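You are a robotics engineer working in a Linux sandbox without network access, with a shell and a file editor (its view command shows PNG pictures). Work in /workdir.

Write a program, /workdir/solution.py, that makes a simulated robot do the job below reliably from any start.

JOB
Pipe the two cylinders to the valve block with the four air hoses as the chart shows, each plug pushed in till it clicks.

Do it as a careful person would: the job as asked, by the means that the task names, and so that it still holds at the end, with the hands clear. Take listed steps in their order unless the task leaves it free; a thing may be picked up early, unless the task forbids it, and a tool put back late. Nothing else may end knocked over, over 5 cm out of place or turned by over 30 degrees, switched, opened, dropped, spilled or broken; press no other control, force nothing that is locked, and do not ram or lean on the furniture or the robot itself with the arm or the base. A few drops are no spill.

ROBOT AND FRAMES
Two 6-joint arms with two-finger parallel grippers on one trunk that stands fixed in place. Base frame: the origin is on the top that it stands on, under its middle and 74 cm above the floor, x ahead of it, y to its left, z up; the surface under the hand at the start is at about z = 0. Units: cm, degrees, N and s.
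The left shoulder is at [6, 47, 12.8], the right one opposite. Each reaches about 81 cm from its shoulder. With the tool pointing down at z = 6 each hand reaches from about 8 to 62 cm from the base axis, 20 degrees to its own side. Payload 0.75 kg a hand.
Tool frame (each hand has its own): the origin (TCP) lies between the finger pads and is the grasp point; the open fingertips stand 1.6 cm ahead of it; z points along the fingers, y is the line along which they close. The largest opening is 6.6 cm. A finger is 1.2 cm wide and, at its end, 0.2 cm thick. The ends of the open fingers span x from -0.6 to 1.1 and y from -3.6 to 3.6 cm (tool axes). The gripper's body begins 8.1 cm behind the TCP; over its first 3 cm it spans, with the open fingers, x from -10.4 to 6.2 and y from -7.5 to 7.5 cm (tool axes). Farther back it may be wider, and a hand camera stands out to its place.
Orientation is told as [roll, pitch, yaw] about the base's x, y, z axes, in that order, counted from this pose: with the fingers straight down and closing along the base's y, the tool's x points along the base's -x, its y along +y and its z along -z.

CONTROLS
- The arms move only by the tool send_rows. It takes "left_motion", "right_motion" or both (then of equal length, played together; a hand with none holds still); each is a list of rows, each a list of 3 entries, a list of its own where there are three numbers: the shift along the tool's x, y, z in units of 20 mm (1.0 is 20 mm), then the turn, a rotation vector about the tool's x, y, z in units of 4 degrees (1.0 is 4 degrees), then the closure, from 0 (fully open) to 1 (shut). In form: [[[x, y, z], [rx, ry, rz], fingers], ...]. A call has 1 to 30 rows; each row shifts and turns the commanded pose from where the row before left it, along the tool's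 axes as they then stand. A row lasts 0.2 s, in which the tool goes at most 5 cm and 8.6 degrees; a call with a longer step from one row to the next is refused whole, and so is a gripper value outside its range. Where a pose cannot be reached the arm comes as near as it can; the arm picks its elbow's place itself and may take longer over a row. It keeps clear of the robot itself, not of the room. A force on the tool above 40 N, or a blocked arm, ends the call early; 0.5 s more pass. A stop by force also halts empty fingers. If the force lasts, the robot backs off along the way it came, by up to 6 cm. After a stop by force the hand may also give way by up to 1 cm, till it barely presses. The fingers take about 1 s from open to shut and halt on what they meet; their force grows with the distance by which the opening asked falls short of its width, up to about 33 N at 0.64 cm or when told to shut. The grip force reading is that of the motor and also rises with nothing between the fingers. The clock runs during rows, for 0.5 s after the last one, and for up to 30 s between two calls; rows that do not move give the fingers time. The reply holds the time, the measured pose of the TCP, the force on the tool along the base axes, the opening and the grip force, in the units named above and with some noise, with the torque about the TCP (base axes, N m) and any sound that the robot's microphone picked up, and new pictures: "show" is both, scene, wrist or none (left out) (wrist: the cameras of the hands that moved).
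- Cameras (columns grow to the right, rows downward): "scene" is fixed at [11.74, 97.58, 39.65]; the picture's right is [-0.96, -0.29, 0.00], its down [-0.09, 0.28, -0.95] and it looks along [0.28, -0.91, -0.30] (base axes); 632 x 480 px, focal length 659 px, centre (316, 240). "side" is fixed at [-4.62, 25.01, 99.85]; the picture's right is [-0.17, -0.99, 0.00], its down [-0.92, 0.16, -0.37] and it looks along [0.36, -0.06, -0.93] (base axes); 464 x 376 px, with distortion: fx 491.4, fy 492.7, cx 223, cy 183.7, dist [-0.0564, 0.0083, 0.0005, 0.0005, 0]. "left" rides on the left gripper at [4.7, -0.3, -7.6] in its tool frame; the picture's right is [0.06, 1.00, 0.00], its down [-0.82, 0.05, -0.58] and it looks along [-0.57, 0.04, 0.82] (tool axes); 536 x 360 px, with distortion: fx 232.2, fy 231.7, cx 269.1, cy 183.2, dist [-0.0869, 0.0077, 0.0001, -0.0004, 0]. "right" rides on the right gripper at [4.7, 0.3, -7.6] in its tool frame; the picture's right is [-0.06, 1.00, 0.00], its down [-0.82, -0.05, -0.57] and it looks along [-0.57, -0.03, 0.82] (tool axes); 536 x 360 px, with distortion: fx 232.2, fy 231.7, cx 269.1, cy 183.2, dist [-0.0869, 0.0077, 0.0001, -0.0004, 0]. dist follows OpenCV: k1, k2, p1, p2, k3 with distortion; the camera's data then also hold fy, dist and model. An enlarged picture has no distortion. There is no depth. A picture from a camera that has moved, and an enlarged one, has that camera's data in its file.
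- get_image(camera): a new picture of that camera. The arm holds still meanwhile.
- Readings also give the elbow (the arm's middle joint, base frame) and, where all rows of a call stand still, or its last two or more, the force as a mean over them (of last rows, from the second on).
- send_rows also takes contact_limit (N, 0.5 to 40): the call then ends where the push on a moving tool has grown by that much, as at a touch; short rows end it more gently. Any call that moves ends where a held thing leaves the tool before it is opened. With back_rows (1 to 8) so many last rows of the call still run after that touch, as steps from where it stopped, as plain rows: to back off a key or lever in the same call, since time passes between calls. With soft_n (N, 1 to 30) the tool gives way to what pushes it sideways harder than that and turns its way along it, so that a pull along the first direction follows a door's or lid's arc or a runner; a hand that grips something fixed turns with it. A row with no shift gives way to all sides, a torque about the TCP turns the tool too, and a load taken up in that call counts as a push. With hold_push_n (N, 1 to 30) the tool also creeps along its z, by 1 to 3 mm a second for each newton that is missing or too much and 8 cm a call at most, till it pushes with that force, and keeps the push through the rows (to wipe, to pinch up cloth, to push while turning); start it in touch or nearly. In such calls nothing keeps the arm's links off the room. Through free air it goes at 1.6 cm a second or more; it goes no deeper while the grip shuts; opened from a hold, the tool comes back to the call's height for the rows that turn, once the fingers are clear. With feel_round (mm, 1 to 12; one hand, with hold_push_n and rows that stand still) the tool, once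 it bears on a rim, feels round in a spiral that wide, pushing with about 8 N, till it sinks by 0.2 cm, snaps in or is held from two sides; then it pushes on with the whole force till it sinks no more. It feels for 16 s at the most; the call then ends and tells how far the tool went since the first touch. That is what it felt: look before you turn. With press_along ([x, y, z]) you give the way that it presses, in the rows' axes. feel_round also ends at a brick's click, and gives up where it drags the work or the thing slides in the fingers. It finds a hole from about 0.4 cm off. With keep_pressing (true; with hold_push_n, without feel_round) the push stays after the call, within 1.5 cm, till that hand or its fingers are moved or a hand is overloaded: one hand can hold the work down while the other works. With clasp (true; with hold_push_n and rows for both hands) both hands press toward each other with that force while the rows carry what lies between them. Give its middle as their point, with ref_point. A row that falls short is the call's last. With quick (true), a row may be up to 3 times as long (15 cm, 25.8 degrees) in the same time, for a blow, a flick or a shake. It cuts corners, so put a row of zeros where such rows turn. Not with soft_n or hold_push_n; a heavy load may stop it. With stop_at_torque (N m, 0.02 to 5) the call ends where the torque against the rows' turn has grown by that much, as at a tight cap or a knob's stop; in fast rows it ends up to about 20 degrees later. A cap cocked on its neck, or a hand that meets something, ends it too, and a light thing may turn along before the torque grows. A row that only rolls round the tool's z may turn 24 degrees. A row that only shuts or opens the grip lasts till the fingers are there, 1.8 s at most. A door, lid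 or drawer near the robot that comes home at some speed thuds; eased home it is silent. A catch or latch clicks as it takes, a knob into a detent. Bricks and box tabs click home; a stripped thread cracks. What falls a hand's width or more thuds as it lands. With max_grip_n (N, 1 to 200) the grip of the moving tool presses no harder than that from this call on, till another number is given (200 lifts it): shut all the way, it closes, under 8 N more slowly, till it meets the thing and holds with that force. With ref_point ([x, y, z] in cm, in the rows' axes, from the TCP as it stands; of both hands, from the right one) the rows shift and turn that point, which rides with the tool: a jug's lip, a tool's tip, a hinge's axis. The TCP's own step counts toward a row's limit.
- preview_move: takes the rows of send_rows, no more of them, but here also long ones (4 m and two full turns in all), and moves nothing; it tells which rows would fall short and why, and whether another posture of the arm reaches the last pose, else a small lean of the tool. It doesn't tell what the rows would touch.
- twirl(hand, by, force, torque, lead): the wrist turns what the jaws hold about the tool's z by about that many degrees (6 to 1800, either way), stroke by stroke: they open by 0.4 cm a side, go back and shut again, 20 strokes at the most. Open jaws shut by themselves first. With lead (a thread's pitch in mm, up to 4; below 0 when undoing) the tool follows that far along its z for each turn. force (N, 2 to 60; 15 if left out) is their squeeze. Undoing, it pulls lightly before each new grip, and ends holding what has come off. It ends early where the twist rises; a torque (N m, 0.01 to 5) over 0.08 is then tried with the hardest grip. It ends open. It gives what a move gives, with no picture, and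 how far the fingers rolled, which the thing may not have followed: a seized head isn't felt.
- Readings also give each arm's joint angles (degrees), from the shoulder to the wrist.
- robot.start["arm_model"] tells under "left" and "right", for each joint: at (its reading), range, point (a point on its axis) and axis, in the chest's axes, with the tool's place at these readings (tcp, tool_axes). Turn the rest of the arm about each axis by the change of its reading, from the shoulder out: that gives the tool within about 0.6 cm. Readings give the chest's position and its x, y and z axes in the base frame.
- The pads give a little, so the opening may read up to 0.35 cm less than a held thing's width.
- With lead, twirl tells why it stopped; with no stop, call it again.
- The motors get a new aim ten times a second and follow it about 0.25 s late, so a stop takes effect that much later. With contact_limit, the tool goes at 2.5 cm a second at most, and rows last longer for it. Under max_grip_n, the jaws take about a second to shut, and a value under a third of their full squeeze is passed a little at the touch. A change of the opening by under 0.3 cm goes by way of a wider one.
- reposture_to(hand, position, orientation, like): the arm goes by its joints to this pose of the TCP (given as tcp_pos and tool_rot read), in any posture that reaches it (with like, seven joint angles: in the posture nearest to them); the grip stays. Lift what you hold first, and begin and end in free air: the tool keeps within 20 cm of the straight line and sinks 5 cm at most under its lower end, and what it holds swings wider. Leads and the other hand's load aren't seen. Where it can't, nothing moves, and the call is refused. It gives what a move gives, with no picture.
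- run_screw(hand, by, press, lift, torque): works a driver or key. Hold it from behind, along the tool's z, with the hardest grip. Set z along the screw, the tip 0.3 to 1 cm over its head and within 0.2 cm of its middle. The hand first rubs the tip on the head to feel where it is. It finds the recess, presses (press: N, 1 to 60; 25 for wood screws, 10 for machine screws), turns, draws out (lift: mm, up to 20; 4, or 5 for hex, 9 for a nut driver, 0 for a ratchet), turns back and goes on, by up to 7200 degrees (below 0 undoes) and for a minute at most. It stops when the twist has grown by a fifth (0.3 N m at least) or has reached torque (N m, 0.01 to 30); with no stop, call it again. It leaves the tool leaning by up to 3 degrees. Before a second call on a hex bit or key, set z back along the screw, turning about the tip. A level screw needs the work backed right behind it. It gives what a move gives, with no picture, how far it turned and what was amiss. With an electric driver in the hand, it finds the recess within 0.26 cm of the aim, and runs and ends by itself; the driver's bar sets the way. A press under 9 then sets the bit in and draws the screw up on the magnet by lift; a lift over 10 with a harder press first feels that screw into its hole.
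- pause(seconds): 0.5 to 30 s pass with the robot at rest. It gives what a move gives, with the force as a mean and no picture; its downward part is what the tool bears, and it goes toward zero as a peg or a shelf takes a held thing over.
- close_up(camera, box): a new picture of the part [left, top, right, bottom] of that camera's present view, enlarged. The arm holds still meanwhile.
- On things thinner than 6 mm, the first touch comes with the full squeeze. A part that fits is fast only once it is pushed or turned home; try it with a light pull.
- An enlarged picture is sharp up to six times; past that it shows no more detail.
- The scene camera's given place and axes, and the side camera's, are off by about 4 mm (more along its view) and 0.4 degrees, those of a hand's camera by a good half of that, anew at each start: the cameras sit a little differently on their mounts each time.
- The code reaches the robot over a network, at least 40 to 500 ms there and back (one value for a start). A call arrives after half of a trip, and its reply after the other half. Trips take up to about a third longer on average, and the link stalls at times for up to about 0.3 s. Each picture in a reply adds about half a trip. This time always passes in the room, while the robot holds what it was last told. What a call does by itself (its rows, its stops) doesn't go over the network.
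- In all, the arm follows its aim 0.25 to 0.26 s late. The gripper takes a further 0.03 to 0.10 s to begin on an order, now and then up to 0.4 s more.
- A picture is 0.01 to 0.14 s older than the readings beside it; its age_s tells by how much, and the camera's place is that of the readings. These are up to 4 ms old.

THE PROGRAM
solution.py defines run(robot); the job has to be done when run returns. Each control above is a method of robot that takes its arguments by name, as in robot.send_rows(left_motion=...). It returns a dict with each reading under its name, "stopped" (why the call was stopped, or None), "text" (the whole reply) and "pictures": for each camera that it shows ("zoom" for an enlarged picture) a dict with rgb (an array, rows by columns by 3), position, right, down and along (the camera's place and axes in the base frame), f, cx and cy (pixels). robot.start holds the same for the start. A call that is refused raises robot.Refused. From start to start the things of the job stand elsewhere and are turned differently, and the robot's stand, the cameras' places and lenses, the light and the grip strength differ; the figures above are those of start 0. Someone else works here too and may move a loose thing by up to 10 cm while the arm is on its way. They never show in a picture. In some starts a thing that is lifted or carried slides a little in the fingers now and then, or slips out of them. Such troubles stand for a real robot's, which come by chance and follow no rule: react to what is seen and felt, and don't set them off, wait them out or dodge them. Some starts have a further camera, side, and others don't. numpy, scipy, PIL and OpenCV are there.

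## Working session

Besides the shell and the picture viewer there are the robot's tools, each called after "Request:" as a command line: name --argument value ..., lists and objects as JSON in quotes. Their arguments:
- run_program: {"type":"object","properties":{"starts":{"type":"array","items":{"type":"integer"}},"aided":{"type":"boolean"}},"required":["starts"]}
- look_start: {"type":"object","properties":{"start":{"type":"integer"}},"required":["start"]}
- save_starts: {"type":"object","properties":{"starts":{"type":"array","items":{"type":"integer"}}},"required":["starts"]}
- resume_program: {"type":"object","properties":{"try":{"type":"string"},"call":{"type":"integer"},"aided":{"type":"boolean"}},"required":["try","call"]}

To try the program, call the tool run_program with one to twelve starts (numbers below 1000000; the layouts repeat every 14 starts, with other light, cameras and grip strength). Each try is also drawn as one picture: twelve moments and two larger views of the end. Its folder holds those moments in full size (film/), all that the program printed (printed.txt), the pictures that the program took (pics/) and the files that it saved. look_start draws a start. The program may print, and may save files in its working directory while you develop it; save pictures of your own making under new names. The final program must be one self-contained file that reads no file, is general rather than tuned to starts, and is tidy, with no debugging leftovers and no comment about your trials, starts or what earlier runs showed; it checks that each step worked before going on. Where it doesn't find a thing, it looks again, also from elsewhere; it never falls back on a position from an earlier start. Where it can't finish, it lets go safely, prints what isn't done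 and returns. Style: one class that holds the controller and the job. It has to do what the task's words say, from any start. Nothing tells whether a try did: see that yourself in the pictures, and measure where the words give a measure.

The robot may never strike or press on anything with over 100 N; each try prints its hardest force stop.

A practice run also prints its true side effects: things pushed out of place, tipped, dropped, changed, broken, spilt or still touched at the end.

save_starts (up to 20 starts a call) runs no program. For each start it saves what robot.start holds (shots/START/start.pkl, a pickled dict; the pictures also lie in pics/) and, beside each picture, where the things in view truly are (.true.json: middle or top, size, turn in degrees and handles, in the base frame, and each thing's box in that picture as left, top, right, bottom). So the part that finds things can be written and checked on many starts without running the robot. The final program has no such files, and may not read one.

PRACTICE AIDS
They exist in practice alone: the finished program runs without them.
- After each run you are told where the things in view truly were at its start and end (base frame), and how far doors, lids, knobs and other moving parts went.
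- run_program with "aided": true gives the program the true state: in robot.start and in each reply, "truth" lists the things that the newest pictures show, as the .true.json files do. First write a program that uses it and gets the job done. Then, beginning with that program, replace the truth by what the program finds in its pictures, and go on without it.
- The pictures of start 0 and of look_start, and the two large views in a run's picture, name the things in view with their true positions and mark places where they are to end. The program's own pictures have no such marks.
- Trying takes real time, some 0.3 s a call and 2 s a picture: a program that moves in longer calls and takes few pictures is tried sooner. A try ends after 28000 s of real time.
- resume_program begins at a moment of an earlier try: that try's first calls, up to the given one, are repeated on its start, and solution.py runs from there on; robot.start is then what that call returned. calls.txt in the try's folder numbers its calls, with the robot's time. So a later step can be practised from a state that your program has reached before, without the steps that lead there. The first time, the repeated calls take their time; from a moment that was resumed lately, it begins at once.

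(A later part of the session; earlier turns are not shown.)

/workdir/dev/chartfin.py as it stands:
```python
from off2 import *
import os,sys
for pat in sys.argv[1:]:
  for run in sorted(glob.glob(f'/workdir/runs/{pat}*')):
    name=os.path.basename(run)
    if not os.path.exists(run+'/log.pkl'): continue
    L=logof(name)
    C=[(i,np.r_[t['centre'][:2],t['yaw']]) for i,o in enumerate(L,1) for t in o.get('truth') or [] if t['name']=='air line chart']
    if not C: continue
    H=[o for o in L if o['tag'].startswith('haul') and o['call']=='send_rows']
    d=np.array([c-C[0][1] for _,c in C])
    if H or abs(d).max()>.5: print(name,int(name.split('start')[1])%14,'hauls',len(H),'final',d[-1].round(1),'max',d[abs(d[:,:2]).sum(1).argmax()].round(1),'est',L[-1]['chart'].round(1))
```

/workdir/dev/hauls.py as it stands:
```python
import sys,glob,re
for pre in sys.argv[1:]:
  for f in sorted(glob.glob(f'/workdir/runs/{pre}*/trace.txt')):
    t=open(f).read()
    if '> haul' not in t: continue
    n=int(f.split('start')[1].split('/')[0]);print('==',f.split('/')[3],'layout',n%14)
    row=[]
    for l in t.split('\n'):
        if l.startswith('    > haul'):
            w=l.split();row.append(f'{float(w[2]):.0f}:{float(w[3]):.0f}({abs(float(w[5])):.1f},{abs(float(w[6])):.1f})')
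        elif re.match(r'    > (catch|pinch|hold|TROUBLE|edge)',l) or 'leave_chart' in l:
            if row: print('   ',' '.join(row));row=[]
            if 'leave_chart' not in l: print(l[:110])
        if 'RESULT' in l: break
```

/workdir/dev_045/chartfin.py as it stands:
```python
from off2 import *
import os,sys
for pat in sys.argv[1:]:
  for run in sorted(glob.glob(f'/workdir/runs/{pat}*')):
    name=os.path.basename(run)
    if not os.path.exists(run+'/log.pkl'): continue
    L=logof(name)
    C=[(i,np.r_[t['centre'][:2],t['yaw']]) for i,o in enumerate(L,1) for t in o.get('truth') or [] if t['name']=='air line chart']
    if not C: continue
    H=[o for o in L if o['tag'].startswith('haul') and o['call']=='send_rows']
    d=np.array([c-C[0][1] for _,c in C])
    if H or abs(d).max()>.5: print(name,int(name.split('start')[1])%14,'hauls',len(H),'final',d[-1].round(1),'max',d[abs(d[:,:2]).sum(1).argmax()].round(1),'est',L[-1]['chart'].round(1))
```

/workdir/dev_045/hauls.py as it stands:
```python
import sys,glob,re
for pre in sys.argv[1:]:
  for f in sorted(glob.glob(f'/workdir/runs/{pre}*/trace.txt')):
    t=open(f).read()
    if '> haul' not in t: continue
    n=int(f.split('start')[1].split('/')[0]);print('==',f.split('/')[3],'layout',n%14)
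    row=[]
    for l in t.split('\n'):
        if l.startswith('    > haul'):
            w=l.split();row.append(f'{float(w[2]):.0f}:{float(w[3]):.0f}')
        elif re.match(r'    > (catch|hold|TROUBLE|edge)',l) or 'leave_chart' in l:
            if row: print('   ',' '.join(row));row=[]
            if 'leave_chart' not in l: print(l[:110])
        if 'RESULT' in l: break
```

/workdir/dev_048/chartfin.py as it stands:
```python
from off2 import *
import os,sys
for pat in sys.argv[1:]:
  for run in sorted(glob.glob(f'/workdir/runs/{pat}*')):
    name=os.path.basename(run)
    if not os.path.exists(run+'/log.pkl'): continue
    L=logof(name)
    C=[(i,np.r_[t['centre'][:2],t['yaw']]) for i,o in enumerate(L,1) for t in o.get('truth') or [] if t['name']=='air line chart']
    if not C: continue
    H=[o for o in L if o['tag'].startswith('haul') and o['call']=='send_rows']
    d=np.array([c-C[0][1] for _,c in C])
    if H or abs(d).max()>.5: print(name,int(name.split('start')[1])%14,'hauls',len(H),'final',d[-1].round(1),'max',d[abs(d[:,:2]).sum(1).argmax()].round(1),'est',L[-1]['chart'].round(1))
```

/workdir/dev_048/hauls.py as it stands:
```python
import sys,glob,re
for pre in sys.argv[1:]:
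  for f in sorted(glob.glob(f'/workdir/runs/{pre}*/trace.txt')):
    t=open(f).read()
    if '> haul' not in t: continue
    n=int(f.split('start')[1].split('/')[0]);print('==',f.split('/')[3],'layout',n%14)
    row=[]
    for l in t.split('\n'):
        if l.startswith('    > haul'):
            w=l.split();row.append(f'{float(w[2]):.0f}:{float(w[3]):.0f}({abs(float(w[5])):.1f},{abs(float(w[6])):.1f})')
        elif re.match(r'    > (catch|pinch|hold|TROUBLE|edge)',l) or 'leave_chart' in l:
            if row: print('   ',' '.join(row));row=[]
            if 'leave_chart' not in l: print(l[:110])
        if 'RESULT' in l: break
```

```bash
cd /workdir/dev; python chartfin.py 052; python hauls.py 052 | cut -c1-420
```

```text
052_start0 0 hauls 23 final [-1.   0.2 -1. ] max [-1.2  5.2 10. ] est [23.9  0.3 -0.1]
052_start10 10 hauls 45 final [ 1.5 -0.9 -2. ] max [2.1 6.7 1. ] est [26.1 -0.7 -1.4]
052_start108 10 hauls 39 final [ 1.4 -0.4 -2. ] max [-2.6  4.   5. ] est [26.  -0.2 -1.8]
052_start24 10 hauls 61 final [ 0.9 -0.1 -2. ] max [-2.5  4.3  5. ] est [25.5  0.2 -2.2]
052_start28 0 hauls 33 final [-0.4  0.7  2. ] max [-0.8  8.4  6. ] est [24.7  0.6  0.4]
052_start38 10 hauls 49 final [ 1.4  0.6 -2. ] max [0.4 7.3 5. ] est [26.   0.9 -1.6]
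052_start5 5 hauls 13 final [ 0.3 -1.4  0. ] max [ 1.2 -1.8 -2. ] est [25.2 -1.2 -0.1]
052_start52 10 hauls 47 final [ 1.5 -0.1 -2. ] max [-2.5  4.1  5. ] est [26.   0.2 -2.1]
052_start60 4 hauls 34 final [0.5 0.2 0. ] max [-0.7  5.7  8. ] est [25.4  0.2  0.4]
052_start66 10 hauls 41 final [ 1.2 -0.1 -3. ] max [-1.3  9.5  8. ] est [26.   0.4 -2.6]
052_start67 11 hauls 29 final [-1.2  1.   0. ] max [-0.6  4.1  8. ] est [23.8  1.1 -0.1]
052_start94 10 hauls 53 final [ 1.3  0.2 -2. ] max [1.  7.2 4. ] est [26.   0.7 -2.7]
== 052_start0 layout 0
    > edge red 1.18 3.428007682759467 27.223089680352533
    > catch 1.15 [-0.16  5.6   0.3 ]
    > pinch 3.5 7 [ -28.67   54.66   68.24 -110.6    61.45   97.19]
    > hold [23.47 -9.97  0.3 ] [-0.04 -1.    0.  ] 2.3815381971322713 1.48
    0:-0(0.1,3.5) 2:4(0.1,3.4) 4:6(0.4,3.4) 4:14(2.5,3.4) 5:18(4.2,3.5) 6:14(4.0,3.6) 8:18(4.1,3.9) 8:21(4.9,4.0) 9:19(5.0,4.1) 10:21(3.8,5.0)
    > TROUBLE the chart has slipped in the fingers
    > pinch 3.5 0 [ -14.61   40.93   97.49   87.99   95.29 -107.39]
    > pinch 3.5 0 [  -7.58   46.41   85.49   88.38   95.94 -100.88]
    > catch 1.05 [-0.24  9.12  0.3 ]
    > pinch 3.5 7 [ -28.47   54.75   68.04 -110.27   61.73   96.95]
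    > hold [22.35 20.51  0.3 ] [-0.27  0.96 -0.  ] 2.8802822480501074 2.2668989547037954
    0:-2(0.1,3.4) 2:5(0.3,3.4) 2:14(2.2,3.4) 3:15(3.1,3.7) 5:15(3.4,3.7) 7:15(3.5,3.7) 9:15(3.3,3.7) 11:15(3.5,3.7) 13:15(3.7,3.7) 15:15(3.7,3.8) 17:15(3.7,3.8) 22:2(0.3,3.8) 24:1(0.3,3.8) 26:1(0.3,3.8)
== 052_start10 layout 10
    > edge red 1.18 1.9508049213465888 26.08018101271319
    > catch 1.09 [-0.16  7.44  0.3 ]
    > pinch 3.5 10 [ -25.75   66.99   42.57 -102.93   57.8    82.31]
    > hold [22.84 -8.32  0.3 ] [ 0.05 -1.    0.  ] 1.518 1.1998297872340218
    0:1(0.1,3.4) 2:4(0.3,3.4) 4:6(0.7,3.4) 4:11(2.2,3.4) 5:16(3.9,3.4) 6:14(3.8,3.9) 8:17(4.3,4.3) 9:18(4.6,4.6) 10:17(5.2,4.8) 11:20(5.6,5.4)
    > TROUBLE the chart has slipped in the fingers
    > pinch 3.5 7 [-13.33  58.29  59.98  89.81  99.74 -89.67]
    > pinch 3.5 0 [ -6.66  56.94  62.81  89.87  99.34 -91.13]
    > catch 1.07 [-0.16 10.    0.3 ]
    > pinch 3.5 10 [ -25.85   66.55   43.47 -103.31   57.71   82.89]
    > hold [24.38 21.02  0.3 ] [ 0.07  1.   -0.  ] 2.5730092415192183 1.48
    0:-2(0.1,3.4) 1:8(0.9,3.3) 2:14(2.6,3.4) 3:15(3.2,3.5) 5:14(3.3,3.7) 6:15(3.9,3.9) 8:18(4.4,4.4) 9:18(5.0,4.5) 10:18(4.9,4.7) 11:19(5.4,4.8) 12:16(5.1,4.9) 14:18(5.4,5.1) 14:19(5.7,5.1) 15:19(5.7,5.4) 18:15(3.6,5.6) 18:14(5.1,5.6) 19:19(6.7,5.6) 20:17(6.7,5.8) 21:21(5.8,6.2) 21:21(6.0,6.2) 22:15(5.1,6.2) 23:20(6.7,6.3) 23:21(6.8,6.3) 24:20(5.6,6.7) 24:18(5.1,6.7) 25:14(5.2,6.7) 25:19(6.6,6.8) 25:19(6.6,6.8) 26:21
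== 052_start108 layout 10
    > edge red 1.19 1.9248874505728923 26.051580619808725
    > catch 1.11 [-0.16  7.28  0.3 ]
    > pinch 2.8 10 [ -25.37   66.22   44.16 -103.26   58.3    83.16]
    > hold [22.85 -8.25  0.3 ] [ 0.06 -1.    0.  ] 1.518 1.0536470588235285
    0:1(0.1,3.4) 2:4(0.2,3.4) 3:6(0.8,3.4) 4:12(2.6,3.3) 5:14(3.7,3.4) 6:15(4.0,3.8) 8:16(4.1,4.3) 9:19(5.0,4.7) 10:21(5.8,4.7) 11:16(5.4,5.0) 12:22(5.9,5.6) 12:21(5.7,5.6) 13:21(4.4,6.3) 14:21(4.3,6.3) 14:11(4.2,6.3) 15:20(6.1,6.3) 15:18(6.0,6.3) 16:21(5.3,6.7) 16:18(4.3,6.7) 17:12(4.3,6.8) 18:19(6.1,6.8) 18:15(5.3,6.8) 19:19(6.1,6.8) 20:16(5.2,6.8) 20:20(5.1,6.8) 21:15(4.6,6.8) 21:15(5.2,6.8) 23:16(5.0,6.8) 23:18(5
== 052_start24 layout 10
    > edge red 1.18 1.9939934447979082 26.09870771903156
    > catch 1.08 [-0.16  7.36  0.3 ]
    > pinch 2.8 10 [ -25.25   66.2    44.2  -103.2    58.45   83.14]
    > hold [22.85 -8.27  0.3 ] [ 0.05 -1.   -0.  ] 1.518 1.1547107438016169
    0:-0(0.1,3.4) 2:5(0.1,3.4) 4:5(0.7,3.4) 4:13(2.8,3.4) 5:12(3.8,3.5) 7:16(4.1,3.9) 8:18(4.5,4.4) 9:18(4.7,4.5) 10:20(5.6,4.7) 10:18(5.8,4.9) 12:21(5.8,5.5) 12:21(6.1,5.5) 13:22(4.9,6.1) 13:21(4.6,6.2) 14:12(4.6,6.2) 14:21(6.6,6.2) 14:17(6.6,6.2) 15:24(5.9,6.7) 16:18(4.6,6.7) 16:10(4.7,6.7) 17:20(6.4,6.7) 17:16(5.8,6.7) 18:22(5.8,6.8) 18:18(4.0,6.8) 19:11(4.2,6.8) 20:14(4.7,6.8) 21:19(6.0,6.8) 21:17(5.9,6.8) 21:19(
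    > TROUBLE stopped in row 1 (right hand): the arm was blocked; the commanded pose is now the measured one
    0:-1(0.1,3.5) 2:0(0.0,3.5) 4:3(0.3,3.4) 4:9(2.4,3.4) 5:12(3.6,3.5) 7:15(4.0,3.8) 8:15(4.4,4.5) 10:18(5.3,4.9) 11:19(5.6,5.3) 11:18(6.0,5.6) 12:21(6.9,5.7) 12:20(6.9,5.8) 14:20(6.0,6.3) 15:14(4.4,6.3) 17:15(4.7,6.3) 18:16(5.4,6.3) 24:-1(0.5,3.7) 26:2(0.1,3.7) 28:1(0.2,3.7)
== 052_start28 layout 0
    > edge red 1.19 3.3240747228625374 27.15623935725964
    > catch 1.14 [-0.16  5.44  0.3 ]
    > pinch 3.5 7 [ -28.69   55.     67.53 -110.34   61.4    96.76]
    > hold [ 23.46 -10.06   0.3 ] [-0.05 -1.    0.  ] 2.4077063502426803 1.48
    0:-0(0.1,3.4) 2:5(0.0,3.4) 4:6(0.5,3.4) 4:13(2.2,3.4) 5:18(3.9,3.5) 6:13(4.1,3.7) 7:22(4.7,4.6) 8:19(4.8,4.6) 9:22(3.6,5.1) 9:21(3.3,5.1) 10:11(3.7,5.1) 10:23(5.8,5.1) 10:16(5.1,5.1) 11:22(5.8,5.2) 12:23(5.6,5.2) 13:21(3.6,5.9) 13:22(4.0,5.9) 14:12(3.9,5.9) 14:22(5.7,5.9) 15:15(4.6,5.9)
    > TROUBLE the chart has slipped in the fingers
    > pinch 3.5 0 [ -18.06   43.17   92.57   84.38   99.2  -104.96]
    > pinch 3.5 0 [  -7.68   46.67   84.94   88.43   96.04 -100.42]
    > catch 1.12 [-0.16 12.72  0.3 ]
    > pinch 3.5 7 [ -28.09   57.2    62.89 -108.03   61.9    93.64]
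    > hold [24.35 21.77  0.3 ] [-0.03  1.   -0.  ] 2.924564737943312 1.48
    0:-1(0.1,3.4) 1:10(1.5,3.4) 2:14(2.5,3.5) 4:14(2.8,3.5) 5:15(3.1,3.5) 7:16(3.7,3.6) 8:17(3.9,3.6) 10:15(3.7,3.7) 12:16(3.6,4.3) 13:16(3.9,4.3) 15:17(4.2,4.3) 20:0(0.8,4.3) 22:1(0.4,4.3) 24:0(0.5,4.3)
== 052_start38 layout 10
    > edge red 1.22 1.8273701081694678 26.114247578019345
    > catch 1.07 [-0.16  7.28  0.3 ]
    > pinch 3.5 10 [ -26.02   66.5    43.59 -103.45   57.55   83.02]
    > hold [22.78 -8.24  0.3 ] [ 0.05 -1.   -0.  ] 1.518 1.0876190476189964
    0:-0(0.1,3.5) 2:4(0.2,3.5) 4:5(0.4,3.4) 4:11(2.3,3.4) 5:14(3.7,3.5) 6:16(4.0,3.9) 8:17(4.6,4.1) 9:18(4.7,4.5) 10:18(4.9,4.8) 11:20(5.4,5.2) 11:21(6.1,5.2) 12:19(4.7,5.9) 13:15(5.5,5.9) 14:22(6.7,5.9) 15:15(5.6,6.1) 15:21(6.6,6.1) 16:20(6.3,6.1) 17:20(4.9,6.5) 18:19(5.1,6.5) 18:12(4.9,6.5)
    > TROUBLE the chart has slipped in the fingers
    > pinch 3.5 0 [-14.26  51.96  73.27  88.36 100.62 -96.88]
    > pinch 3.5 0 [ -6.63  56.98  62.7   89.89  99.42 -91.22]
    > catch 1.07 [-0.16 16.    0.3 ]
    > pinch 3.5 13 [ -26.74   66.96   42.64 -104.67   54.58   83.3 ]
    > hold [21.9 31.4  0.3] [-0.32  0.95 -0.  ] 1.2000000000000002 3.08
    0:1(0.1,3.5) 2:3(0.1,3.5) 3:8(1.6,3.5) 3:13(3.4,3.4) 5:15(3.5,3.7) 6:15(4.5,4.0) 8:16(4.7,4.7) 9:18(5.6,5.1) 10:19(6.2,5.3) 11:21(6.0,5.6) 12:16(4.6,5.9) 14:13(4.8,5.9) 14:19(6.8,5.9) 15:19(6.9,6.0) 16:20(6.4,6.5) 16:20(6.2,6.5) 17:16(6.0,6.5) 17:18(6.7,6.5) 18:19(6.3,6.5) 18:20(6.0,6.7) 19:20(5.2,6.8) 20:13(4.8,6.8) 20:18(6.1,6.8) 21:16(5.7,6.8) 21:20(6.4,6.8) 22:17(5.0,6.9) 22:14(5.3,6.9) 28:2(0.0,3.2) 30:0(0.3
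== 052_start5 layout 5
    > edge blue 0.81 3.9094001969621766 -26.36137776303249
    > catch 1.12 [ -0.16 -18.88   0.3 ]
    > pinch 3.5 7 [  -4.61   43.29   92.83   85.46   89.32 -104.21]
    > hold [23.87 -4.08  0.3 ] [ 0.07  1.   -0.  ] 2.718 1.48
    0:-5(0.0,2.3) 2:10(0.1,2.3) 4:14(0.7,2.3) 4:19(2.2,2.5)
    > TROUBLE the chart has slipped in the fingers
    > catch 1.03 [ -0.16 -19.28   0.3 ]
    > pinch 3.5 7 [  -3.4    45.26   88.53   85.85   88.86 -101.89]
    > hold [ 24.7  -26.35   0.3 ] [ 0.32 -0.95 -0.  ] 0.768 1.0
    > TROUBLE the hose could not be taken
    > catch 1.02 [ -0.16 -19.2    0.3 ]
    > pinch 3.5 7 [  -3.36   45.16   88.74   85.95   88.75 -102.01]
    > hold [ 24.29 -25.58   0.3 ] [ 0.22 -0.98  0.  ] 1.518 1.0
    > TROUBLE the hose could not be taken
    > catch 1.05 [ -0.16 -19.12   0.3 ]
    > pinch 3.5 7 [  -3.42   45.17   88.73   85.91   88.8  -102.  ]
    > hold [ 24.03 -25.21   0.3 ] [ 0.2  -0.98 -0.  ] 1.518 1.0
    0:7(0.1,3.3) 1:-5(0.3,3.2) 3:12(1.1,3.2) 5:-4(1.1,3.2) 8:11(0.1,3.2) 10:8(0.2,3.1) 12:8(0.2,3.1) 14:7(0.0,3.1) 16:6(0.0,3.1) 18:6(0.1,3.1)
== 052_start52 layout 10
    > edge red 1.18 1.9528369893974684 26.169753585113124
    > catch 1.1 [-0.16  7.36  0.3 ]
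    > pinch 2.8 10 [ -25.3    66.09   44.42 -103.28   58.46   83.28]
    > hold [22.79 -8.23  0.3 ] [ 0.04 -1.   -0.  ] 1.518 1.2065777777777575
    0:1(0.1,3.5) 2:4(0.3,3.5) 4:7(0.6,3.5) 4:12(2.5,3.5) 5:15(3.4,3.5) 7:14(3.7,3.9) 8:17(4.6,4.4) 9:19(4.9,4.7) 10:21(5.7,4.8) 11:19(4.3,5.4) 12:15(5.0,5.4) 12:22(6.2,5.7) 13:22(6.3,5.7) 14:21(4.8,6.5) 14:19(4.3,6.5) 14:11(4.5,6.5) 15:22(6.1,6.5) 16:12(4.8,6.5) 16:21(6.6,6.5) 17:14(5.6,6.5) 17:21(6.7,6.5) 18:15(5.5,6.5) 19:21(6.5,6.5) 19:19(5.7,6.6) 20:19(5.1,6.7) 20:19(5.0,6.7) 21:13(4.8,6.7) 23:15(4.7,6.8) 23:19(5
== 052_start60 layout 4
    > edge red 1.19 2.3751309640325133 27.002927131056783
    > catch 1.09 [-0.16  8.48  0.3 ]
    > pinch 3.5 7 [ -28.93   53.45   70.79 -111.39   61.81   98.67]
    > hold [22.58 -6.99  0.3 ] [ 0.02 -1.   -0.  ] 1.518 1.3935135135134797
    0:-1(0.1,3.5) 2:5(0.2,3.5) 4:5(0.4,3.4) 5:11(1.8,3.4) 5:17(3.6,3.4) 6:16(4.1,3.6) 8:17(4.2,4.2) 9:20(5.4,4.3) 9:21(5.4,4.5) 10:21(3.8,5.1) 11:20(4.2,5.1) 12:14(4.3,5.1) 12:22(5.9,5.2) 13:16(4.9,5.2) 14:19(5.3,5.2)
    > TROUBLE the chart has slipped in the fingers
    > pinch 3.5 0 [ -14.86   39.42  100.9    87.38   92.89 -107.41]
    > pinch 3.5 0 [  -7.49   45.43   87.66   87.99   93.45 -100.18]
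    > catch 1.08 [-0.16 15.76  0.3 ]
    > pinch 3.5 7 [ -28.12   55.01   67.51 -109.55   62.31   96.38]
    > hold [23.4  30.64  0.3 ] [-0.21  0.98  0.  ] 1.2000000000000002 1.48
    0:1(0.1,3.4) 2:3(0.2,3.4) 3:8(1.4,3.4) 3:13(3.5,3.4) 4:18(4.5,3.4) 6:17(4.4,3.8) 7:20(5.1,4.2) 7:20(5.6,4.2) 8:20(4.5,4.7) 9:22(5.3,4.9) 9:16(5.1,4.9) 10:22(6.3,4.9) 11:18(4.8,4.9) 12:19(5.7,5.0) 12:21(5.9,5.0) 14:19(4.8,5.2) 14:21(5.5,5.2) 18:-2(0.8,4.5) 21:0(0.0,3.4) 23:-0(0.0,3.4)
== 052_start66 layout 10
    > edge red 1.19 1.9821321503594997 26.111463409768465
    > catch 1.09 [-0.16  7.36  0.3 ]
    > pinch 3.5 10 [ -25.86   66.5    43.58 -103.36   57.7    82.97]
    > hold [22.76 -8.22  0.3 ] [ 0.06 -1.    0.  ] 1.3061710174212637 1.161702127659653
    0:-0(0.0,3.5) 2:4(0.3,3.4) 4:6(0.8,3.4) 4:11(2.9,3.4) 5:16(3.9,3.5) 7:16(3.9,3.9) 8:16(4.4,4.2) 10:17(4.5,4.6) 10:19(5.3,5.0) 11:20(5.9,5.1) 12:21(4.6,5.9) 13:18(4.6,5.9) 14:16(5.4,5.9) 14:21(6.7,5.9) 14:20(6.8,6.0)
    > TROUBLE the chart has slipped in the fingers
    > pinch 3.5 0 [ -16.95   48.38   80.7    87.69  100.4  -100.87]
    > pinch 3.5 0 [ -6.54  56.78  62.92  89.89  99.12 -91.35]
    > catch 1.09 [-0.16 11.36  0.3 ]
    > pinch 3.5 10 [ -25.88   65.59   45.45 -104.01   57.82   84.11]
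    > hold [24.37 20.81  0.3 ] [0.21 0.98 0.  ] 2.690654613744927 1.48
    0:-2(0.1,3.4) 1:10(1.8,3.4) 2:11(2.2,3.5) 3:14(3.1,3.6) 5:16(3.8,3.7) 6:16(3.8,3.9) 8:18(4.4,4.2) 9:17(4.7,4.3) 10:18(4.5,4.7) 11:19(5.6,4.8) 12:14(4.8,5.0) 13:19(6.0,5.1) 15:18(5.5,5.1) 15:22(6.4,5.3) 16:17(6.2,5.3) 16:22(6.5,5.4) 17:19(6.4,5.5) 18:20(6.6,5.7) 18:22(6.9,5.8) 19:17(5.2,6.2) 22:11(3.8,6.2) 23:14(4.5,6.2) 24:14(5.1,6.2) 29:1(2.2,5.8) 32:1(0.1,3.8) 35:1(0.2,3.8) 37:0(0.1,3.7)
== 052_start67 layout 11
    > edge red 1.21 1.8497072987550602 27.04581191281589
    > catch 1.14 [-0.16  9.68  0.3 ]
    > pinch 3.5 7 [ -28.98   52.67   72.44 -112.02   61.93   99.68]
    > hold [22.7 -5.9  0.3] [-0.01 -1.    0.  ] 1.9402528172408877 1.3075728155339505
    0:-0(0.1,3.4) 2:4(0.1,3.4) 4:5(0.2,3.4) 5:9(1.5,3.4) 5:17(3.8,3.4) 6:15(4.4,3.6) 8:20(4.9,4.0) 8:21(5.5,4.1) 9:20(3.8,4.7) 10:20(4.3,4.7) 10:14(4.7,4.7) 11:22(5.7,4.8) 12:22(5.7,4.8) 13:21(3.9,4.9) 13:14(4.0,4.9)
    > TROUBLE the chart has slipped in the fingers
    > pinch 3.5 0 [ -13.21   40.04   99.63   87.84   91.49 -111.59]
    > pinch 3.5 0 [  -7.65   45.13   88.42   87.46   92.74 -105.53]
    > catch 1.09 [-0.16 15.44  0.3 ]
    > pinch 3.5 7 [ -28.87   54.52   68.52 -110.41   61.81   97.22]
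    > hold [24.63 30.84  0.3 ] [-0.27  0.96  0.  ] 2.718 1.48
    0:-2(0.1,3.4) 2:3(0.0,3.4) 3:7(0.8,3.3) 4:15(3.0,3.4) 4:15(4.5,3.5) 6:18(5.2,3.9) 7:21(5.5,3.9) 8:17(5.0,4.0) 9:20(5.6,4.0) 10:19(5.2,4.0) 11:19(5.1,4.0) 12:20(5.2,4.0) 17:1(0.3,4.0) 19:1(0.4,4.0) 21:0(0.4,4.0)
== 052_start94 layout 10
    > edge red 1.18 1.8893697318710332 26.0452781018489
    > catch 1.09 [-0.16  7.36  0.3 ]
    > pinch 3.5 10 [ -25.97   66.86   42.84 -103.17   57.54   82.55]
    > hold [22.81 -8.17  0.3 ] [ 0.06 -1.    0.  ] 1.3476140560078618 1.136681614349769
    0:-0(0.1,3.5) 2:5(0.0,3.5) 4:6(0.7,3.4) 4:13(2.6,3.5) 5:14(3.8,3.5) 7:15(3.7,3.9) 8:13(4.2,4.4) 10:19(5.0,4.9) 10:21(5.8,4.9) 10:16(5.7,5.0)
    > TROUBLE the chart has slipped in the fingers
    > pinch 3.5 0 [-14.04  56.11  64.51  87.71 102.85 -92.45]
    > pinch 3.5 0 [ -6.62  57.14  62.35  89.88  99.47 -91.08]
    > catch 1.09 [-0.24 10.32  0.3 ]
    > pinch 3.5 13 [ -26.52   65.45   45.75 -105.78   54.97   85.21]
    > hold [24.59 21.49  0.3 ] [ 0.03  1.   -0.  ] 3.68833984403053 1.48
    0:-2(0.1,3.3) 2:5(0.4,3.3) 2:13(2.4,3.3) 3:12(3.2,3.4) 5:14(3.6,3.7) 7:16(3.8,4.0) 8:17(4.3,4.2) 9:18(4.7,4.3) 10:17(4.8,4.4) 12:18(5.1,4.5) 13:18(5.2,4.6) 14:18(5.0,4.7) 15:17(5.3,4.8) 17:17(5.1,4.9) 18:20(6.1,5.1) 18:20(6.2,5.2) 19:20(5.4,5.5) 20:20(5.8,5.5) 21:16(5.4,5.6) 21:21(6.9,5.6) 21:22(7.0,5.6) 22:21(5.8,6.0) 22:22(6.2,6.0) 23:16(5.6,6.1) 24:19(6.9,6.1) 24:21(7.1,6.1) 24:22(6.4,6.3) 25:20(5.6,6.3) 25:17
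```

```bash
cd /workdir; cp -r dev dev_052; cd dev; python build.py /workdir/solution.py; cp /workdir/solution.py /workdir/solution_052.py; sed -n 1,330p /workdir/solution.py
```

```text
unused: []
long: [] lines 1786
"""Pipes two cylinders to a valve block with four air hoses, as the chart behind them shows.

The left arm calibrates itself on the ports, reads the chart, frees any hose that is caught under it (the other
hand holds the chart meanwhile), pushes each plug in till it clicks, and at last looks at every port.
"""
from collections import Counter
from contextlib import suppress
from itertools import product
from types import SimpleNamespace

import cv2
import numpy as np
from scipy import ndimage
from scipy.optimize import least_squares, linear_sum_assignment
from scipy.spatial.transform import Rotation

UP = np.array([0.0, 0.0, 1.0])
COLOURS = ('black', 'blue', 'red', 'yellow')

# The plate, in its own frame: the origin lies on the table under the middle of the valve row.
PORTS = {'1': (0, 5.4), '2': (0, 1.8), '3': (0, -1.8), '4': (0, -5.4),
         'LID DOWN': (5.6, 16.5), 'LID UP': (-0.8, 16.5),
         'LIFT DOWN': (5.6, -16.5), 'LIFT UP': (-0.8, -16.5)}
PORT_TOP = 4.6
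# From right to left, so that the hand, which comes from the left, keeps out of the finished loops.
ORDER = ('LIFT DOWN', '4', '2', 'LIFT UP', '1', 'LID DOWN', 'LID UP', '3')
FITTINGS = np.array(
    [[-5.3, 9.7, -23, 23, 0, 0.8], [-2.8, 6.3, -7.6, 7.6, 0, 3.8], [3, 6.2, -6.6, 6.6, 0, 5],
     [2.4, 3.6, -9.8, 9.8, 1.6, 2.8]]
    + [box for y in (-16.5, 16.5) for box in ([-4, 7.6, y - 1.6, y + 1.6, 0, 3.9],
                                              [7.6, 10.2, y - 0.6, y + 0.6, 1.6, 2.8])]
    + [[x - 0.9, x + 0.9, y - 0.9, y + 0.9, 0, PORT_TOP] for x, y in PORTS.values()])

# Turned parts as (place along the axis, radius). A plug's axis runs from its middle to its pin.
BARREL = ((1.235, 0.555), (1.15, 0.632), (-1.16, 0.632), (-1.36, 0.485))
PIN = ((2.21, 0.15), (1.98, 0.27), (1.235, 0.27))
FERRULE = ((-1.36, 0.41), (-2.16, 0.29))
COLLAR = ((0, 0.72), (-0.06, 0.828), (-0.3, 0.828))
MOUTH = ((0, 0.395),)
PLUG_RADIUS, PLUG_HALF, HOSE_RADIUS, HOSE_LENGTH = 0.65, 2.2, 0.3, 42

# The chart: its lower edge ahead of the valve row, its size, and each port's dot as (to the left, up the board).
CHART_EDGE, CHART_HALF_WIDTH, CHART_LENGTH, CHART_LEAN = 25.2, 21.0, 30.5, 31
CHART_DOTS = {'1': (4.55, 16.25), '2': (1.55, 16.25), '3': (-1.55, 16.25), '4': (-4.55, 16.25),
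              'LID DOWN': (13.8, 21), 'LID UP': (13.8, 15.5), 'LIFT DOWN': (-13.8, 21), 'LIFT UP': (-13.8, 15.5)}

# The arms.
SHOULDERS = {'left': np.array([6.0, 47.0, 12.8]), 'right': np.array([6.0, -47.0, 12.8])}
UPPER_ARM, FOREARM, HAND, ELBOW_OFFSET = 30.585, 30.0, 19.97, 11.227
JOINT_LOW = np.array([-175, -104, 2, -175, -105, -175.0])
JOINT_HIGH = np.array([175, 70, 178, 175, 126, 175.0])
JOINT_PLAY = np.array([0.12, 0.5, 0.3, 0, 0, 0])
JOINT_SLIGHT = np.array([0.04, 0.15, 0.07, 0, 0, 0])
JOINT_STIFFNESS = np.array([1.0, 3.5, 3.5, 0.95, 2.8, 1.0])  # N m per degree
MOST_LAG = 7.5  # degrees by which a joint may trail its command
FLANGE = np.array([[0, 0, 1.0], [0, 1, 0], [-1, 0, 0]])
FINGERS_DOWN = np.diag([-1.0, 1.0, -1.0])
FULL_OPENING = 6.6
GRIP_ANGLE = 60
FIRM_ANGLES, OTHER_ANGLES = (GRIP_ANGLE, 65, 55), (75, 90, 105, 120)
GRIP_AHEAD = 1.2
FINGERTIPS = np.array([[0.88, -3.3, 1.6], [0.88, 3.3, 1.6]])
FINGER_SECTIONS = ((1.6, -0.6, 0.9, 0, 0.2), (0.4, -0.8, 1.2, 0, 0.8), (-1, -1.1, 1.5, 0.1, 1.4),
                   (-2.5, -1.4, 1.9, 0.3, 2), (-4, -1.8, 2.3, 0.5, 2.4), (-5.5, -2, 2.6, 0.7, 2.6),
                   (-7, -1.5, 1.5, 0.8, 2.6))
HAND_BOXES = (((-2.2, 2.4), (-7.5, 7.5), (-10.8, -8.1), (3, 9, 2)), ((4, 6.2), (-1.2, 1.2), (-9.6, -7.5), (2, 2, 2)),
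              ((-10.4, -4), (-2.3, 2.3), (-12.5, -8.6), (4, 3, 2)), ((-2.7, 2.7), (-3, 3), (-21, -13), (2, 2, 3)))

HELD_ALONG = np.array([np.sin(np.radians(GRIP_ANGLE)), 0, np.cos(np.radians(GRIP_ANGLE))])
HELD_CENTRE = UP * GRIP_AHEAD + HELD_ALONG * 0.15
TRAVEL_HEIGHT = 21
ATTEMPTS, CHOOSY_ATTEMPTS = 14, 8
# On the plate: what lies right of WORK_EDGE is not part of the job; finished loops hang right of LOOPS_EDGE.
WORK_EDGE, LOOPS_EDGE, WALL = -34, 9, 42
PULL_ANGLE, TOW_HEIGHT = 10, 2.5
# Ways to pinch the chart's side edge: how deep, and at which yaw.
SQUARE_PINCH, PINCHES = (3.5, 0), ((3.5, 7), (3.5, 10), (2.8, 10), (3.5, 13), (2, 13), (2, 16))
CHART_CREEP = 1.5  # how far the board creeps backward in the fingers under load
# Where a hose is let hang, and along which heading from its first port it is then trailed.
TRAILS = {'1': (18.5, 30, 53), '2': (17, 27.5, 55), '3': (17, 27, 55), '4': (17, 27, 56),
          'LID DOWN': (27, 31.5, 35), 'LID UP': (25, 31, 30), 'LIFT DOWN': (15, 27, 64), 'LIFT UP': (15, 27, 56)}

# Poses to look from: the tool's place on the plate, with its yaw, tilt and roll.
PLATE_SPOTS = ((22, 17), (28, 17), (17, 20), (24, 27), (26, 7), (34, 17))
RIGHT_PLATE_POSES = ((0, -13, 27, 10, 5, 15), (3, -10, 24, 10, 0, 35), (-2, -10, 28, 20, 0, 25))
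CALIBRATION_POSES = {'left': ((3, 9, 20, 10, -10, 30), (3, -6, 20, 0, 0, 20), (3, 1, 20, 5, -5, -25),
                              (5, 4, 22, -45, -10, -25), (-5, 9, 23, -30, 30, 20), (-12, 10, 29, -40, 30, 25)),
                     'right': ((1, -15, 27, 0, 5, 10), (9, -16, 27, 0, -10, 45), (1, -12, 25, 5, 10, 40),
                               (3, -11, 21, 15, 0, 45), (2, -14, 25, 50, 5, 30))}
CHART_POSES = ((2, 3, 25, 0, 70), (0, 14, 26, -25, 60), (6, 0, 27, 0, 62), (4, 8, 23, -12, 68))
EDGE_POSES = ((10, -5, 24, -35, 12), (15, 24, 27, 0, 0))
CATCH_POSES = ((6, -2, 0, 0), (9, -2, 0, 8), (9, 2, -35, 15), (12, 5, -40, 25), (14, 8, -40, 35))
CHECK_HEADINGS = (-45, -80, -20, -110, 20, -135)
SURVEY_POSES = ((13, 19, 29, 0, 0), (14, 31, 27, 0, 0), (14, 4, 27, 0, 0), (2, 16, 30, 0, -5), (4, -4, 28, 0, -5),
                (20, 28, 26, 20, 10), (-6, 4, 30, 0, -10), (12, -12, 25, -20, 5))


# Geometry

def unit(v):
    return np.asarray(v, float) / np.linalg.norm(v)


def turn(axis, degrees=1.0):
    return Rotation.from_rotvec(np.asarray(axis, float) * np.radians(degrees)).as_matrix()


def spin(axis, degrees):
    """Rotation about base axis 0, 1 or 2."""
    c, s = np.cos(np.radians(degrees)), np.sin(np.radians(degrees))
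    i, j = (axis + 1) % 3, (axis + 2) % 3
    m = np.eye(3)
    m[i, i], m[i, j], m[j, i], m[j, j] = c, -s, s, c
    return m


def turn_between(a, b):
    """Rotation vector in degrees, about the axes of a, that turns a into b."""
    return Rotation.from_matrix(a.T @ b).as_rotvec(degrees=True)


def angle_between(a, b):
    return np.degrees(np.arccos(np.clip(unit(a) @ unit(b), -1, 1)))


def level(degrees):
    return spin(2, degrees)[:, 0]


def heading_of(v):
    return np.degrees(np.arctan2(v[1], v[0]))


def frame_of(along, across):
    across = unit(across - along * (across @ along))
    return np.array([along, across, np.cross(along, across)]).T


def grip_axes(along, across, angle=GRIP_ANGLE):
    """Tool axes that hold a plug pointing along, with the jaws closing across it."""
    return frame_of(along, across) @ spin(1, 90 - angle)


def tool_axes(yaw, tilt, roll=0):
    """Fingers that lean by tilt from straight down toward the heading yaw."""
    return spin(2, yaw) @ spin(1, -tilt) @ spin(0, roll) @ FINGERS_DOWN


def box_corners(box):
    return lattice(box[0:2], box[2:4], box[4:6], (2, 2, 2))


def poses_between(start, end, step, degrees=6):
    twist = turn_between(start[1], end[1])
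    count = int(np.ceil(max(1, np.linalg.norm(end[0] - start[0]) / step, np.linalg.norm(twist) / degrees)))
    return [(start[0] + (end[0] - start[0]) * t, start[1] @ turn(twist, t)) for t in np.arange(1, count + 1) / count]


def lattice(x, y, z, counts):
    spans = [np.linspace(*span, n) for span, n in zip((x, y, z), counts)]
    return np.array(np.meshgrid(*spans)).reshape(3, -1).T


def turned(profile):
    """Points on the surface of a turned part."""
    angles = np.linspace(0, 2 * np.pi, 48, endpoint=False)
    return np.vstack([np.c_[np.full(48, s), r * np.cos(angles), r * np.sin(angles)] for s, r in profile])


def finger_points(opening):
    """The corners of the two fingers, in the tool's frame."""
    return np.array([[[x, side * (opening / 2 + y), z] for z, x0, x1, y0, y1 in FINGER_SECTIONS
                      for x in (x0, x1) for y in (y0, y1)] for side in (-1, 1)])


# Pictures. A view holds a white-balanced picture, its lens, and the camera's place and axes.

def camera_pose(picture):
    u, _, v = np.linalg.svd(np.array([picture['right'], picture['down'], picture['along']]).T)
    return np.array(picture['position'], float), u @ v


def bent(view, flat):
    k1, k2 = view.bend[:2]
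    square = np.minimum((flat ** 2).sum(-1, keepdims=True), 4)
    return flat * (1 + square * (k1 + square * k2))


def project(view, points):
    local = (points - view.place) @ view.axes
    return bent(view, local[..., :2] / np.maximum(local[..., 2:], 0.1)) * view.focal + view.middle


def sight(view, pixels):
    """Directions in which the pixels look."""
    flat = seen = (pixels - view.middle) / view.focal
    for _ in range(12):
        flat = flat + seen - bent(view, flat)
    rays = np.concatenate([flat, np.ones_like(flat[..., :1])], -1) @ view.axes.T
    return rays / np.linalg.norm(rays, axis=-1, keepdims=True)


def on_plane(view, pixels, point, normal=UP):
    rays = sight(view, pixels)
    return view.place + rays * ((point - view.place) @ normal / (rays @ normal))[..., None]


def sample(image, pixels):
    """The image's values at a two-dimensional array of pixels."""
    return cv2.remap(image, pixels.astype(np.float32), None, cv2.INTER_LINEAR, borderMode=cv2.BORDER_REPLICATE)


def in_picture(view, pixels, margin=0):
    return ((pixels >= margin) & (pixels <= np.array(view.rgb.shape[1::-1]) - 1 - margin)).all(-1)


def grey_gains(rgb):
    """The factors that take the colour cast out of a picture of mostly grey things."""
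    logs = np.log(rgb[::2, ::2].reshape(-1, 3) + 2.0)
    logs = logs[(logs.mean(1) > np.log(55)) & (logs.max(1) < np.log(250))]
    casts = logs - logs.mean(1, keepdims=True)
    cast = np.median(casts, 0)
    for _ in range(3):
        off = np.linalg.norm(casts - cast, axis=1)
        cast = casts[off <= np.percentile(off, 60)].mean(0)
    return np.exp(-cast).astype(np.float32)


def tint(rgb, colour):
    """How much each pixel has of a colour: as a level that mixes linearly, and as a likeness from 0 to 1."""
    r, g, b = np.moveaxis(rgb, -1, 0)
    if colour == 'black':
        bright = rgb.max(-1)
        grey = np.clip(2 - (bright - rgb.min(-1)) / (0.25 * bright + 8), 0, 1)
        return -bright, np.clip(1.9 - bright / (0.42 * np.percentile(bright, 75) + 5), 0, 1) * grey
    amount, purity, full = {'red': (r - (g + b) / 2, r - np.maximum(g, b) - abs(g - b), 0.3),
                            'yellow': ((r + g) / 2 - b, np.minimum(r, g) - b - abs(r - g) / 2, 0.35),
                            'blue': (b - r, np.minimum(b - r, 2 * (g - r)), 0.4)}[colour]
    return amount, np.clip(purity / (rgb.max(-1) + 8) / full * 1.3 - 0.3, 0, 1)


def outline(view, place_points, part, spacing=3.0):
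    """Points on the silhouette of a turned part, in its own frame, with their outward normals in the picture."""
    points = turned(part)
    pixels = project(view, place_points(points))
    hull = cv2.convexHull(pixels.astype(np.float32), returnPoints=False).ravel()
    hull = np.r_[hull, hull[0]]
    sides = np.diff(pixels[hull], axis=0)
    lengths = np.linalg.norm(sides, axis=1) + 1e-9
    ends = np.r_[0, np.cumsum(lengths)]
    stops = np.linspace(0, ends[-1], int(np.clip(ends[-1] / spacing, 12, 300)), endpoint=False)
    side = np.searchsorted(ends, stops, 'right') - 1
    share = ((stops - ends[side]) / lengths[side])[:, None]
    normals = sides[side, ::-1] * [1, -1] / lengths[side, None]
    return points[hull[side]] * (1 - share) + points[hull[side + 1]] * share, normals, pixels[hull]


def outside(pixels, hulls, margin=2.0):
    return np.array([all(cv2.pointPolygonTest(hull.astype(np.float32), tuple(map(float, pixel)), True) < -margin
                         for hull in hulls) for pixel in pixels], bool)


def find_edges(amount, likeness, pixels, normals, reach, sign):
    """How far along each normal the best edge lies, and its strength. The tinted side is inside for sign 1,
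    outside for sign -1; for sign 0 any edge counts."""
    steps = np.arange(-reach - 3, reach + 3.1, 0.5)
    across = pixels[:, None] + normals[:, None] * steps[:, None]
    aside = normals[:, None, ::-1] * [1, -1]
    levels, likes = (sum(sample(image, across + aside * k) for k in (-1, 0, 1)) / 3 for image in (amount, likeness))
    fall = levels[:, 3:-7] - levels[:, 7:-3]
    change = np.clip((likes[:, :-10] - likes[:, 10:]) * sign, 0, 1) if sign else np.ones_like(fall)
    fall = np.maximum(fall * sign, 0) if sign else abs(fall)
    rows = np.arange(len(pixels))
    peaks = (fall[:, 1:-1] >= fall[:, :-2]) & (fall[:, 1:-1] >= fall[:, 2:])
    best = 1 + (peaks * (np.sqrt(fall) * change)[:, 1:-1] / (1 + (steps[6:-6] / reach) ** 2)).argmax(1)
    before, at, after = (fall[rows, best + k] for k in (-1, 0, 1))
    fine = np.clip((after - before) / (2 * np.maximum(2 * at - before - after, 1e-3)), -1, 1)
    strength = np.minimum(at / 12, 1) * np.minimum(change[rows, best] * 2, 1) * peaks[rows, best - 1]
    return steps[5 + best] + fine / 2, strength


def fit_parts(view, colour, parts, centre, frame, spread, start=np.zeros(5), reaches=(8, 5, 3, 2), hidden=()):
    """Fits turned parts, given as (profile, sign of the edge, weight), to the picture's edges. The five
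    unknowns are shifts along the frame's axes and tilts about its last two; spread is how far each may be off."""
    amount, likeness = tint(view.rgb, colour)
    grey = view.rgb.mean(-1)

    def placed(x, points):
        return centre + (x[:3] + points @ turn([0, x[3], x[4]]).T) @ frame.T

    x = np.array(start, float)
    for reach in reaches:
        found, covers = [], list(hidden)
        for profile, sign, weight in parts:
            points, normals, hull = outline(view, lambda p: placed(x, p), profile)
            pixels = project(view, placed(x, points))
            offsets, strength = find_edges(amount if sign else grey, likeness, pixels, normals, reach, sign)
            shown = in_picture(view, pixels, 4) & outside(pixels, hidden if sign else covers)
            found.append((points, normals, pixels + normals * offsets[:, None], strength * shown * weight))
            covers.append(hull)
        points, normals, edges, weights = (np.concatenate(column) for column in zip(*found))

        def misses(x):
            return ((project(view, placed(x, points)) - edges) * normals).sum(1)

        for _ in range(4):
            miss = misses(x)
            trust = np.sqrt(weights / (1 + (miss / (0.25 * reach)) ** 2)) / 0.9
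            pull = 1 / spread / np.sqrt(1 + (x / spread / 2) ** 2)
            slopes = np.array([(misses(x + d) - miss) * 1e3 for d in np.eye(5) / 1e3]).T
            x = x - np.linalg.lstsq(np.vstack([slopes * trust[:, None], np.diag(pull)]),
                                    np.r_[miss * trust, x * pull], rcond=None)[0]
    agree = np.split(weights * (abs(misses(x)) < 1.2), [len(found[0][0])])
    return SimpleNamespace(centre=placed(x, np.zeros(3)), along=frame @ turn([0, x[3], x[4]])[:, 0],
                           support=agree[0].mean(), metal=agree[1].mean() / parts[1][2], hulls=covers[len(hidden):])


def edge_steps(view, image, profile, centre, frame, trials, margin):
    """For each trial pose, given as for fit_parts: by how much the image falls across the part's silhouette."""
    points, normals, _ = outline(view, lambda p: centre + p @ frame.T, profile, 6)
    turns = Rotation.from_rotvec(trials[:, 2:] * [0, 1, 1], degrees=True).as_matrix()
    pixels = project(view, centre + (trials[:, None, :3] + points @ turns.transpose(0, 2, 1)) @ frame.T)
    return sample(image, pixels - normals * margin) - sample(image, pixels + normals * margin)


def best_start(view, colour, profile, centre, frame, trials):
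    """The trial pose whose silhouette best encloses the colour."""
    likeness = cv2.GaussianBlur(tint(view.rgb, colour)[1], (0, 0), 1.5)
    return trials[edge_steps(view, likeness, profile, centre, frame, trials, 3).mean(1).argmax()]
```

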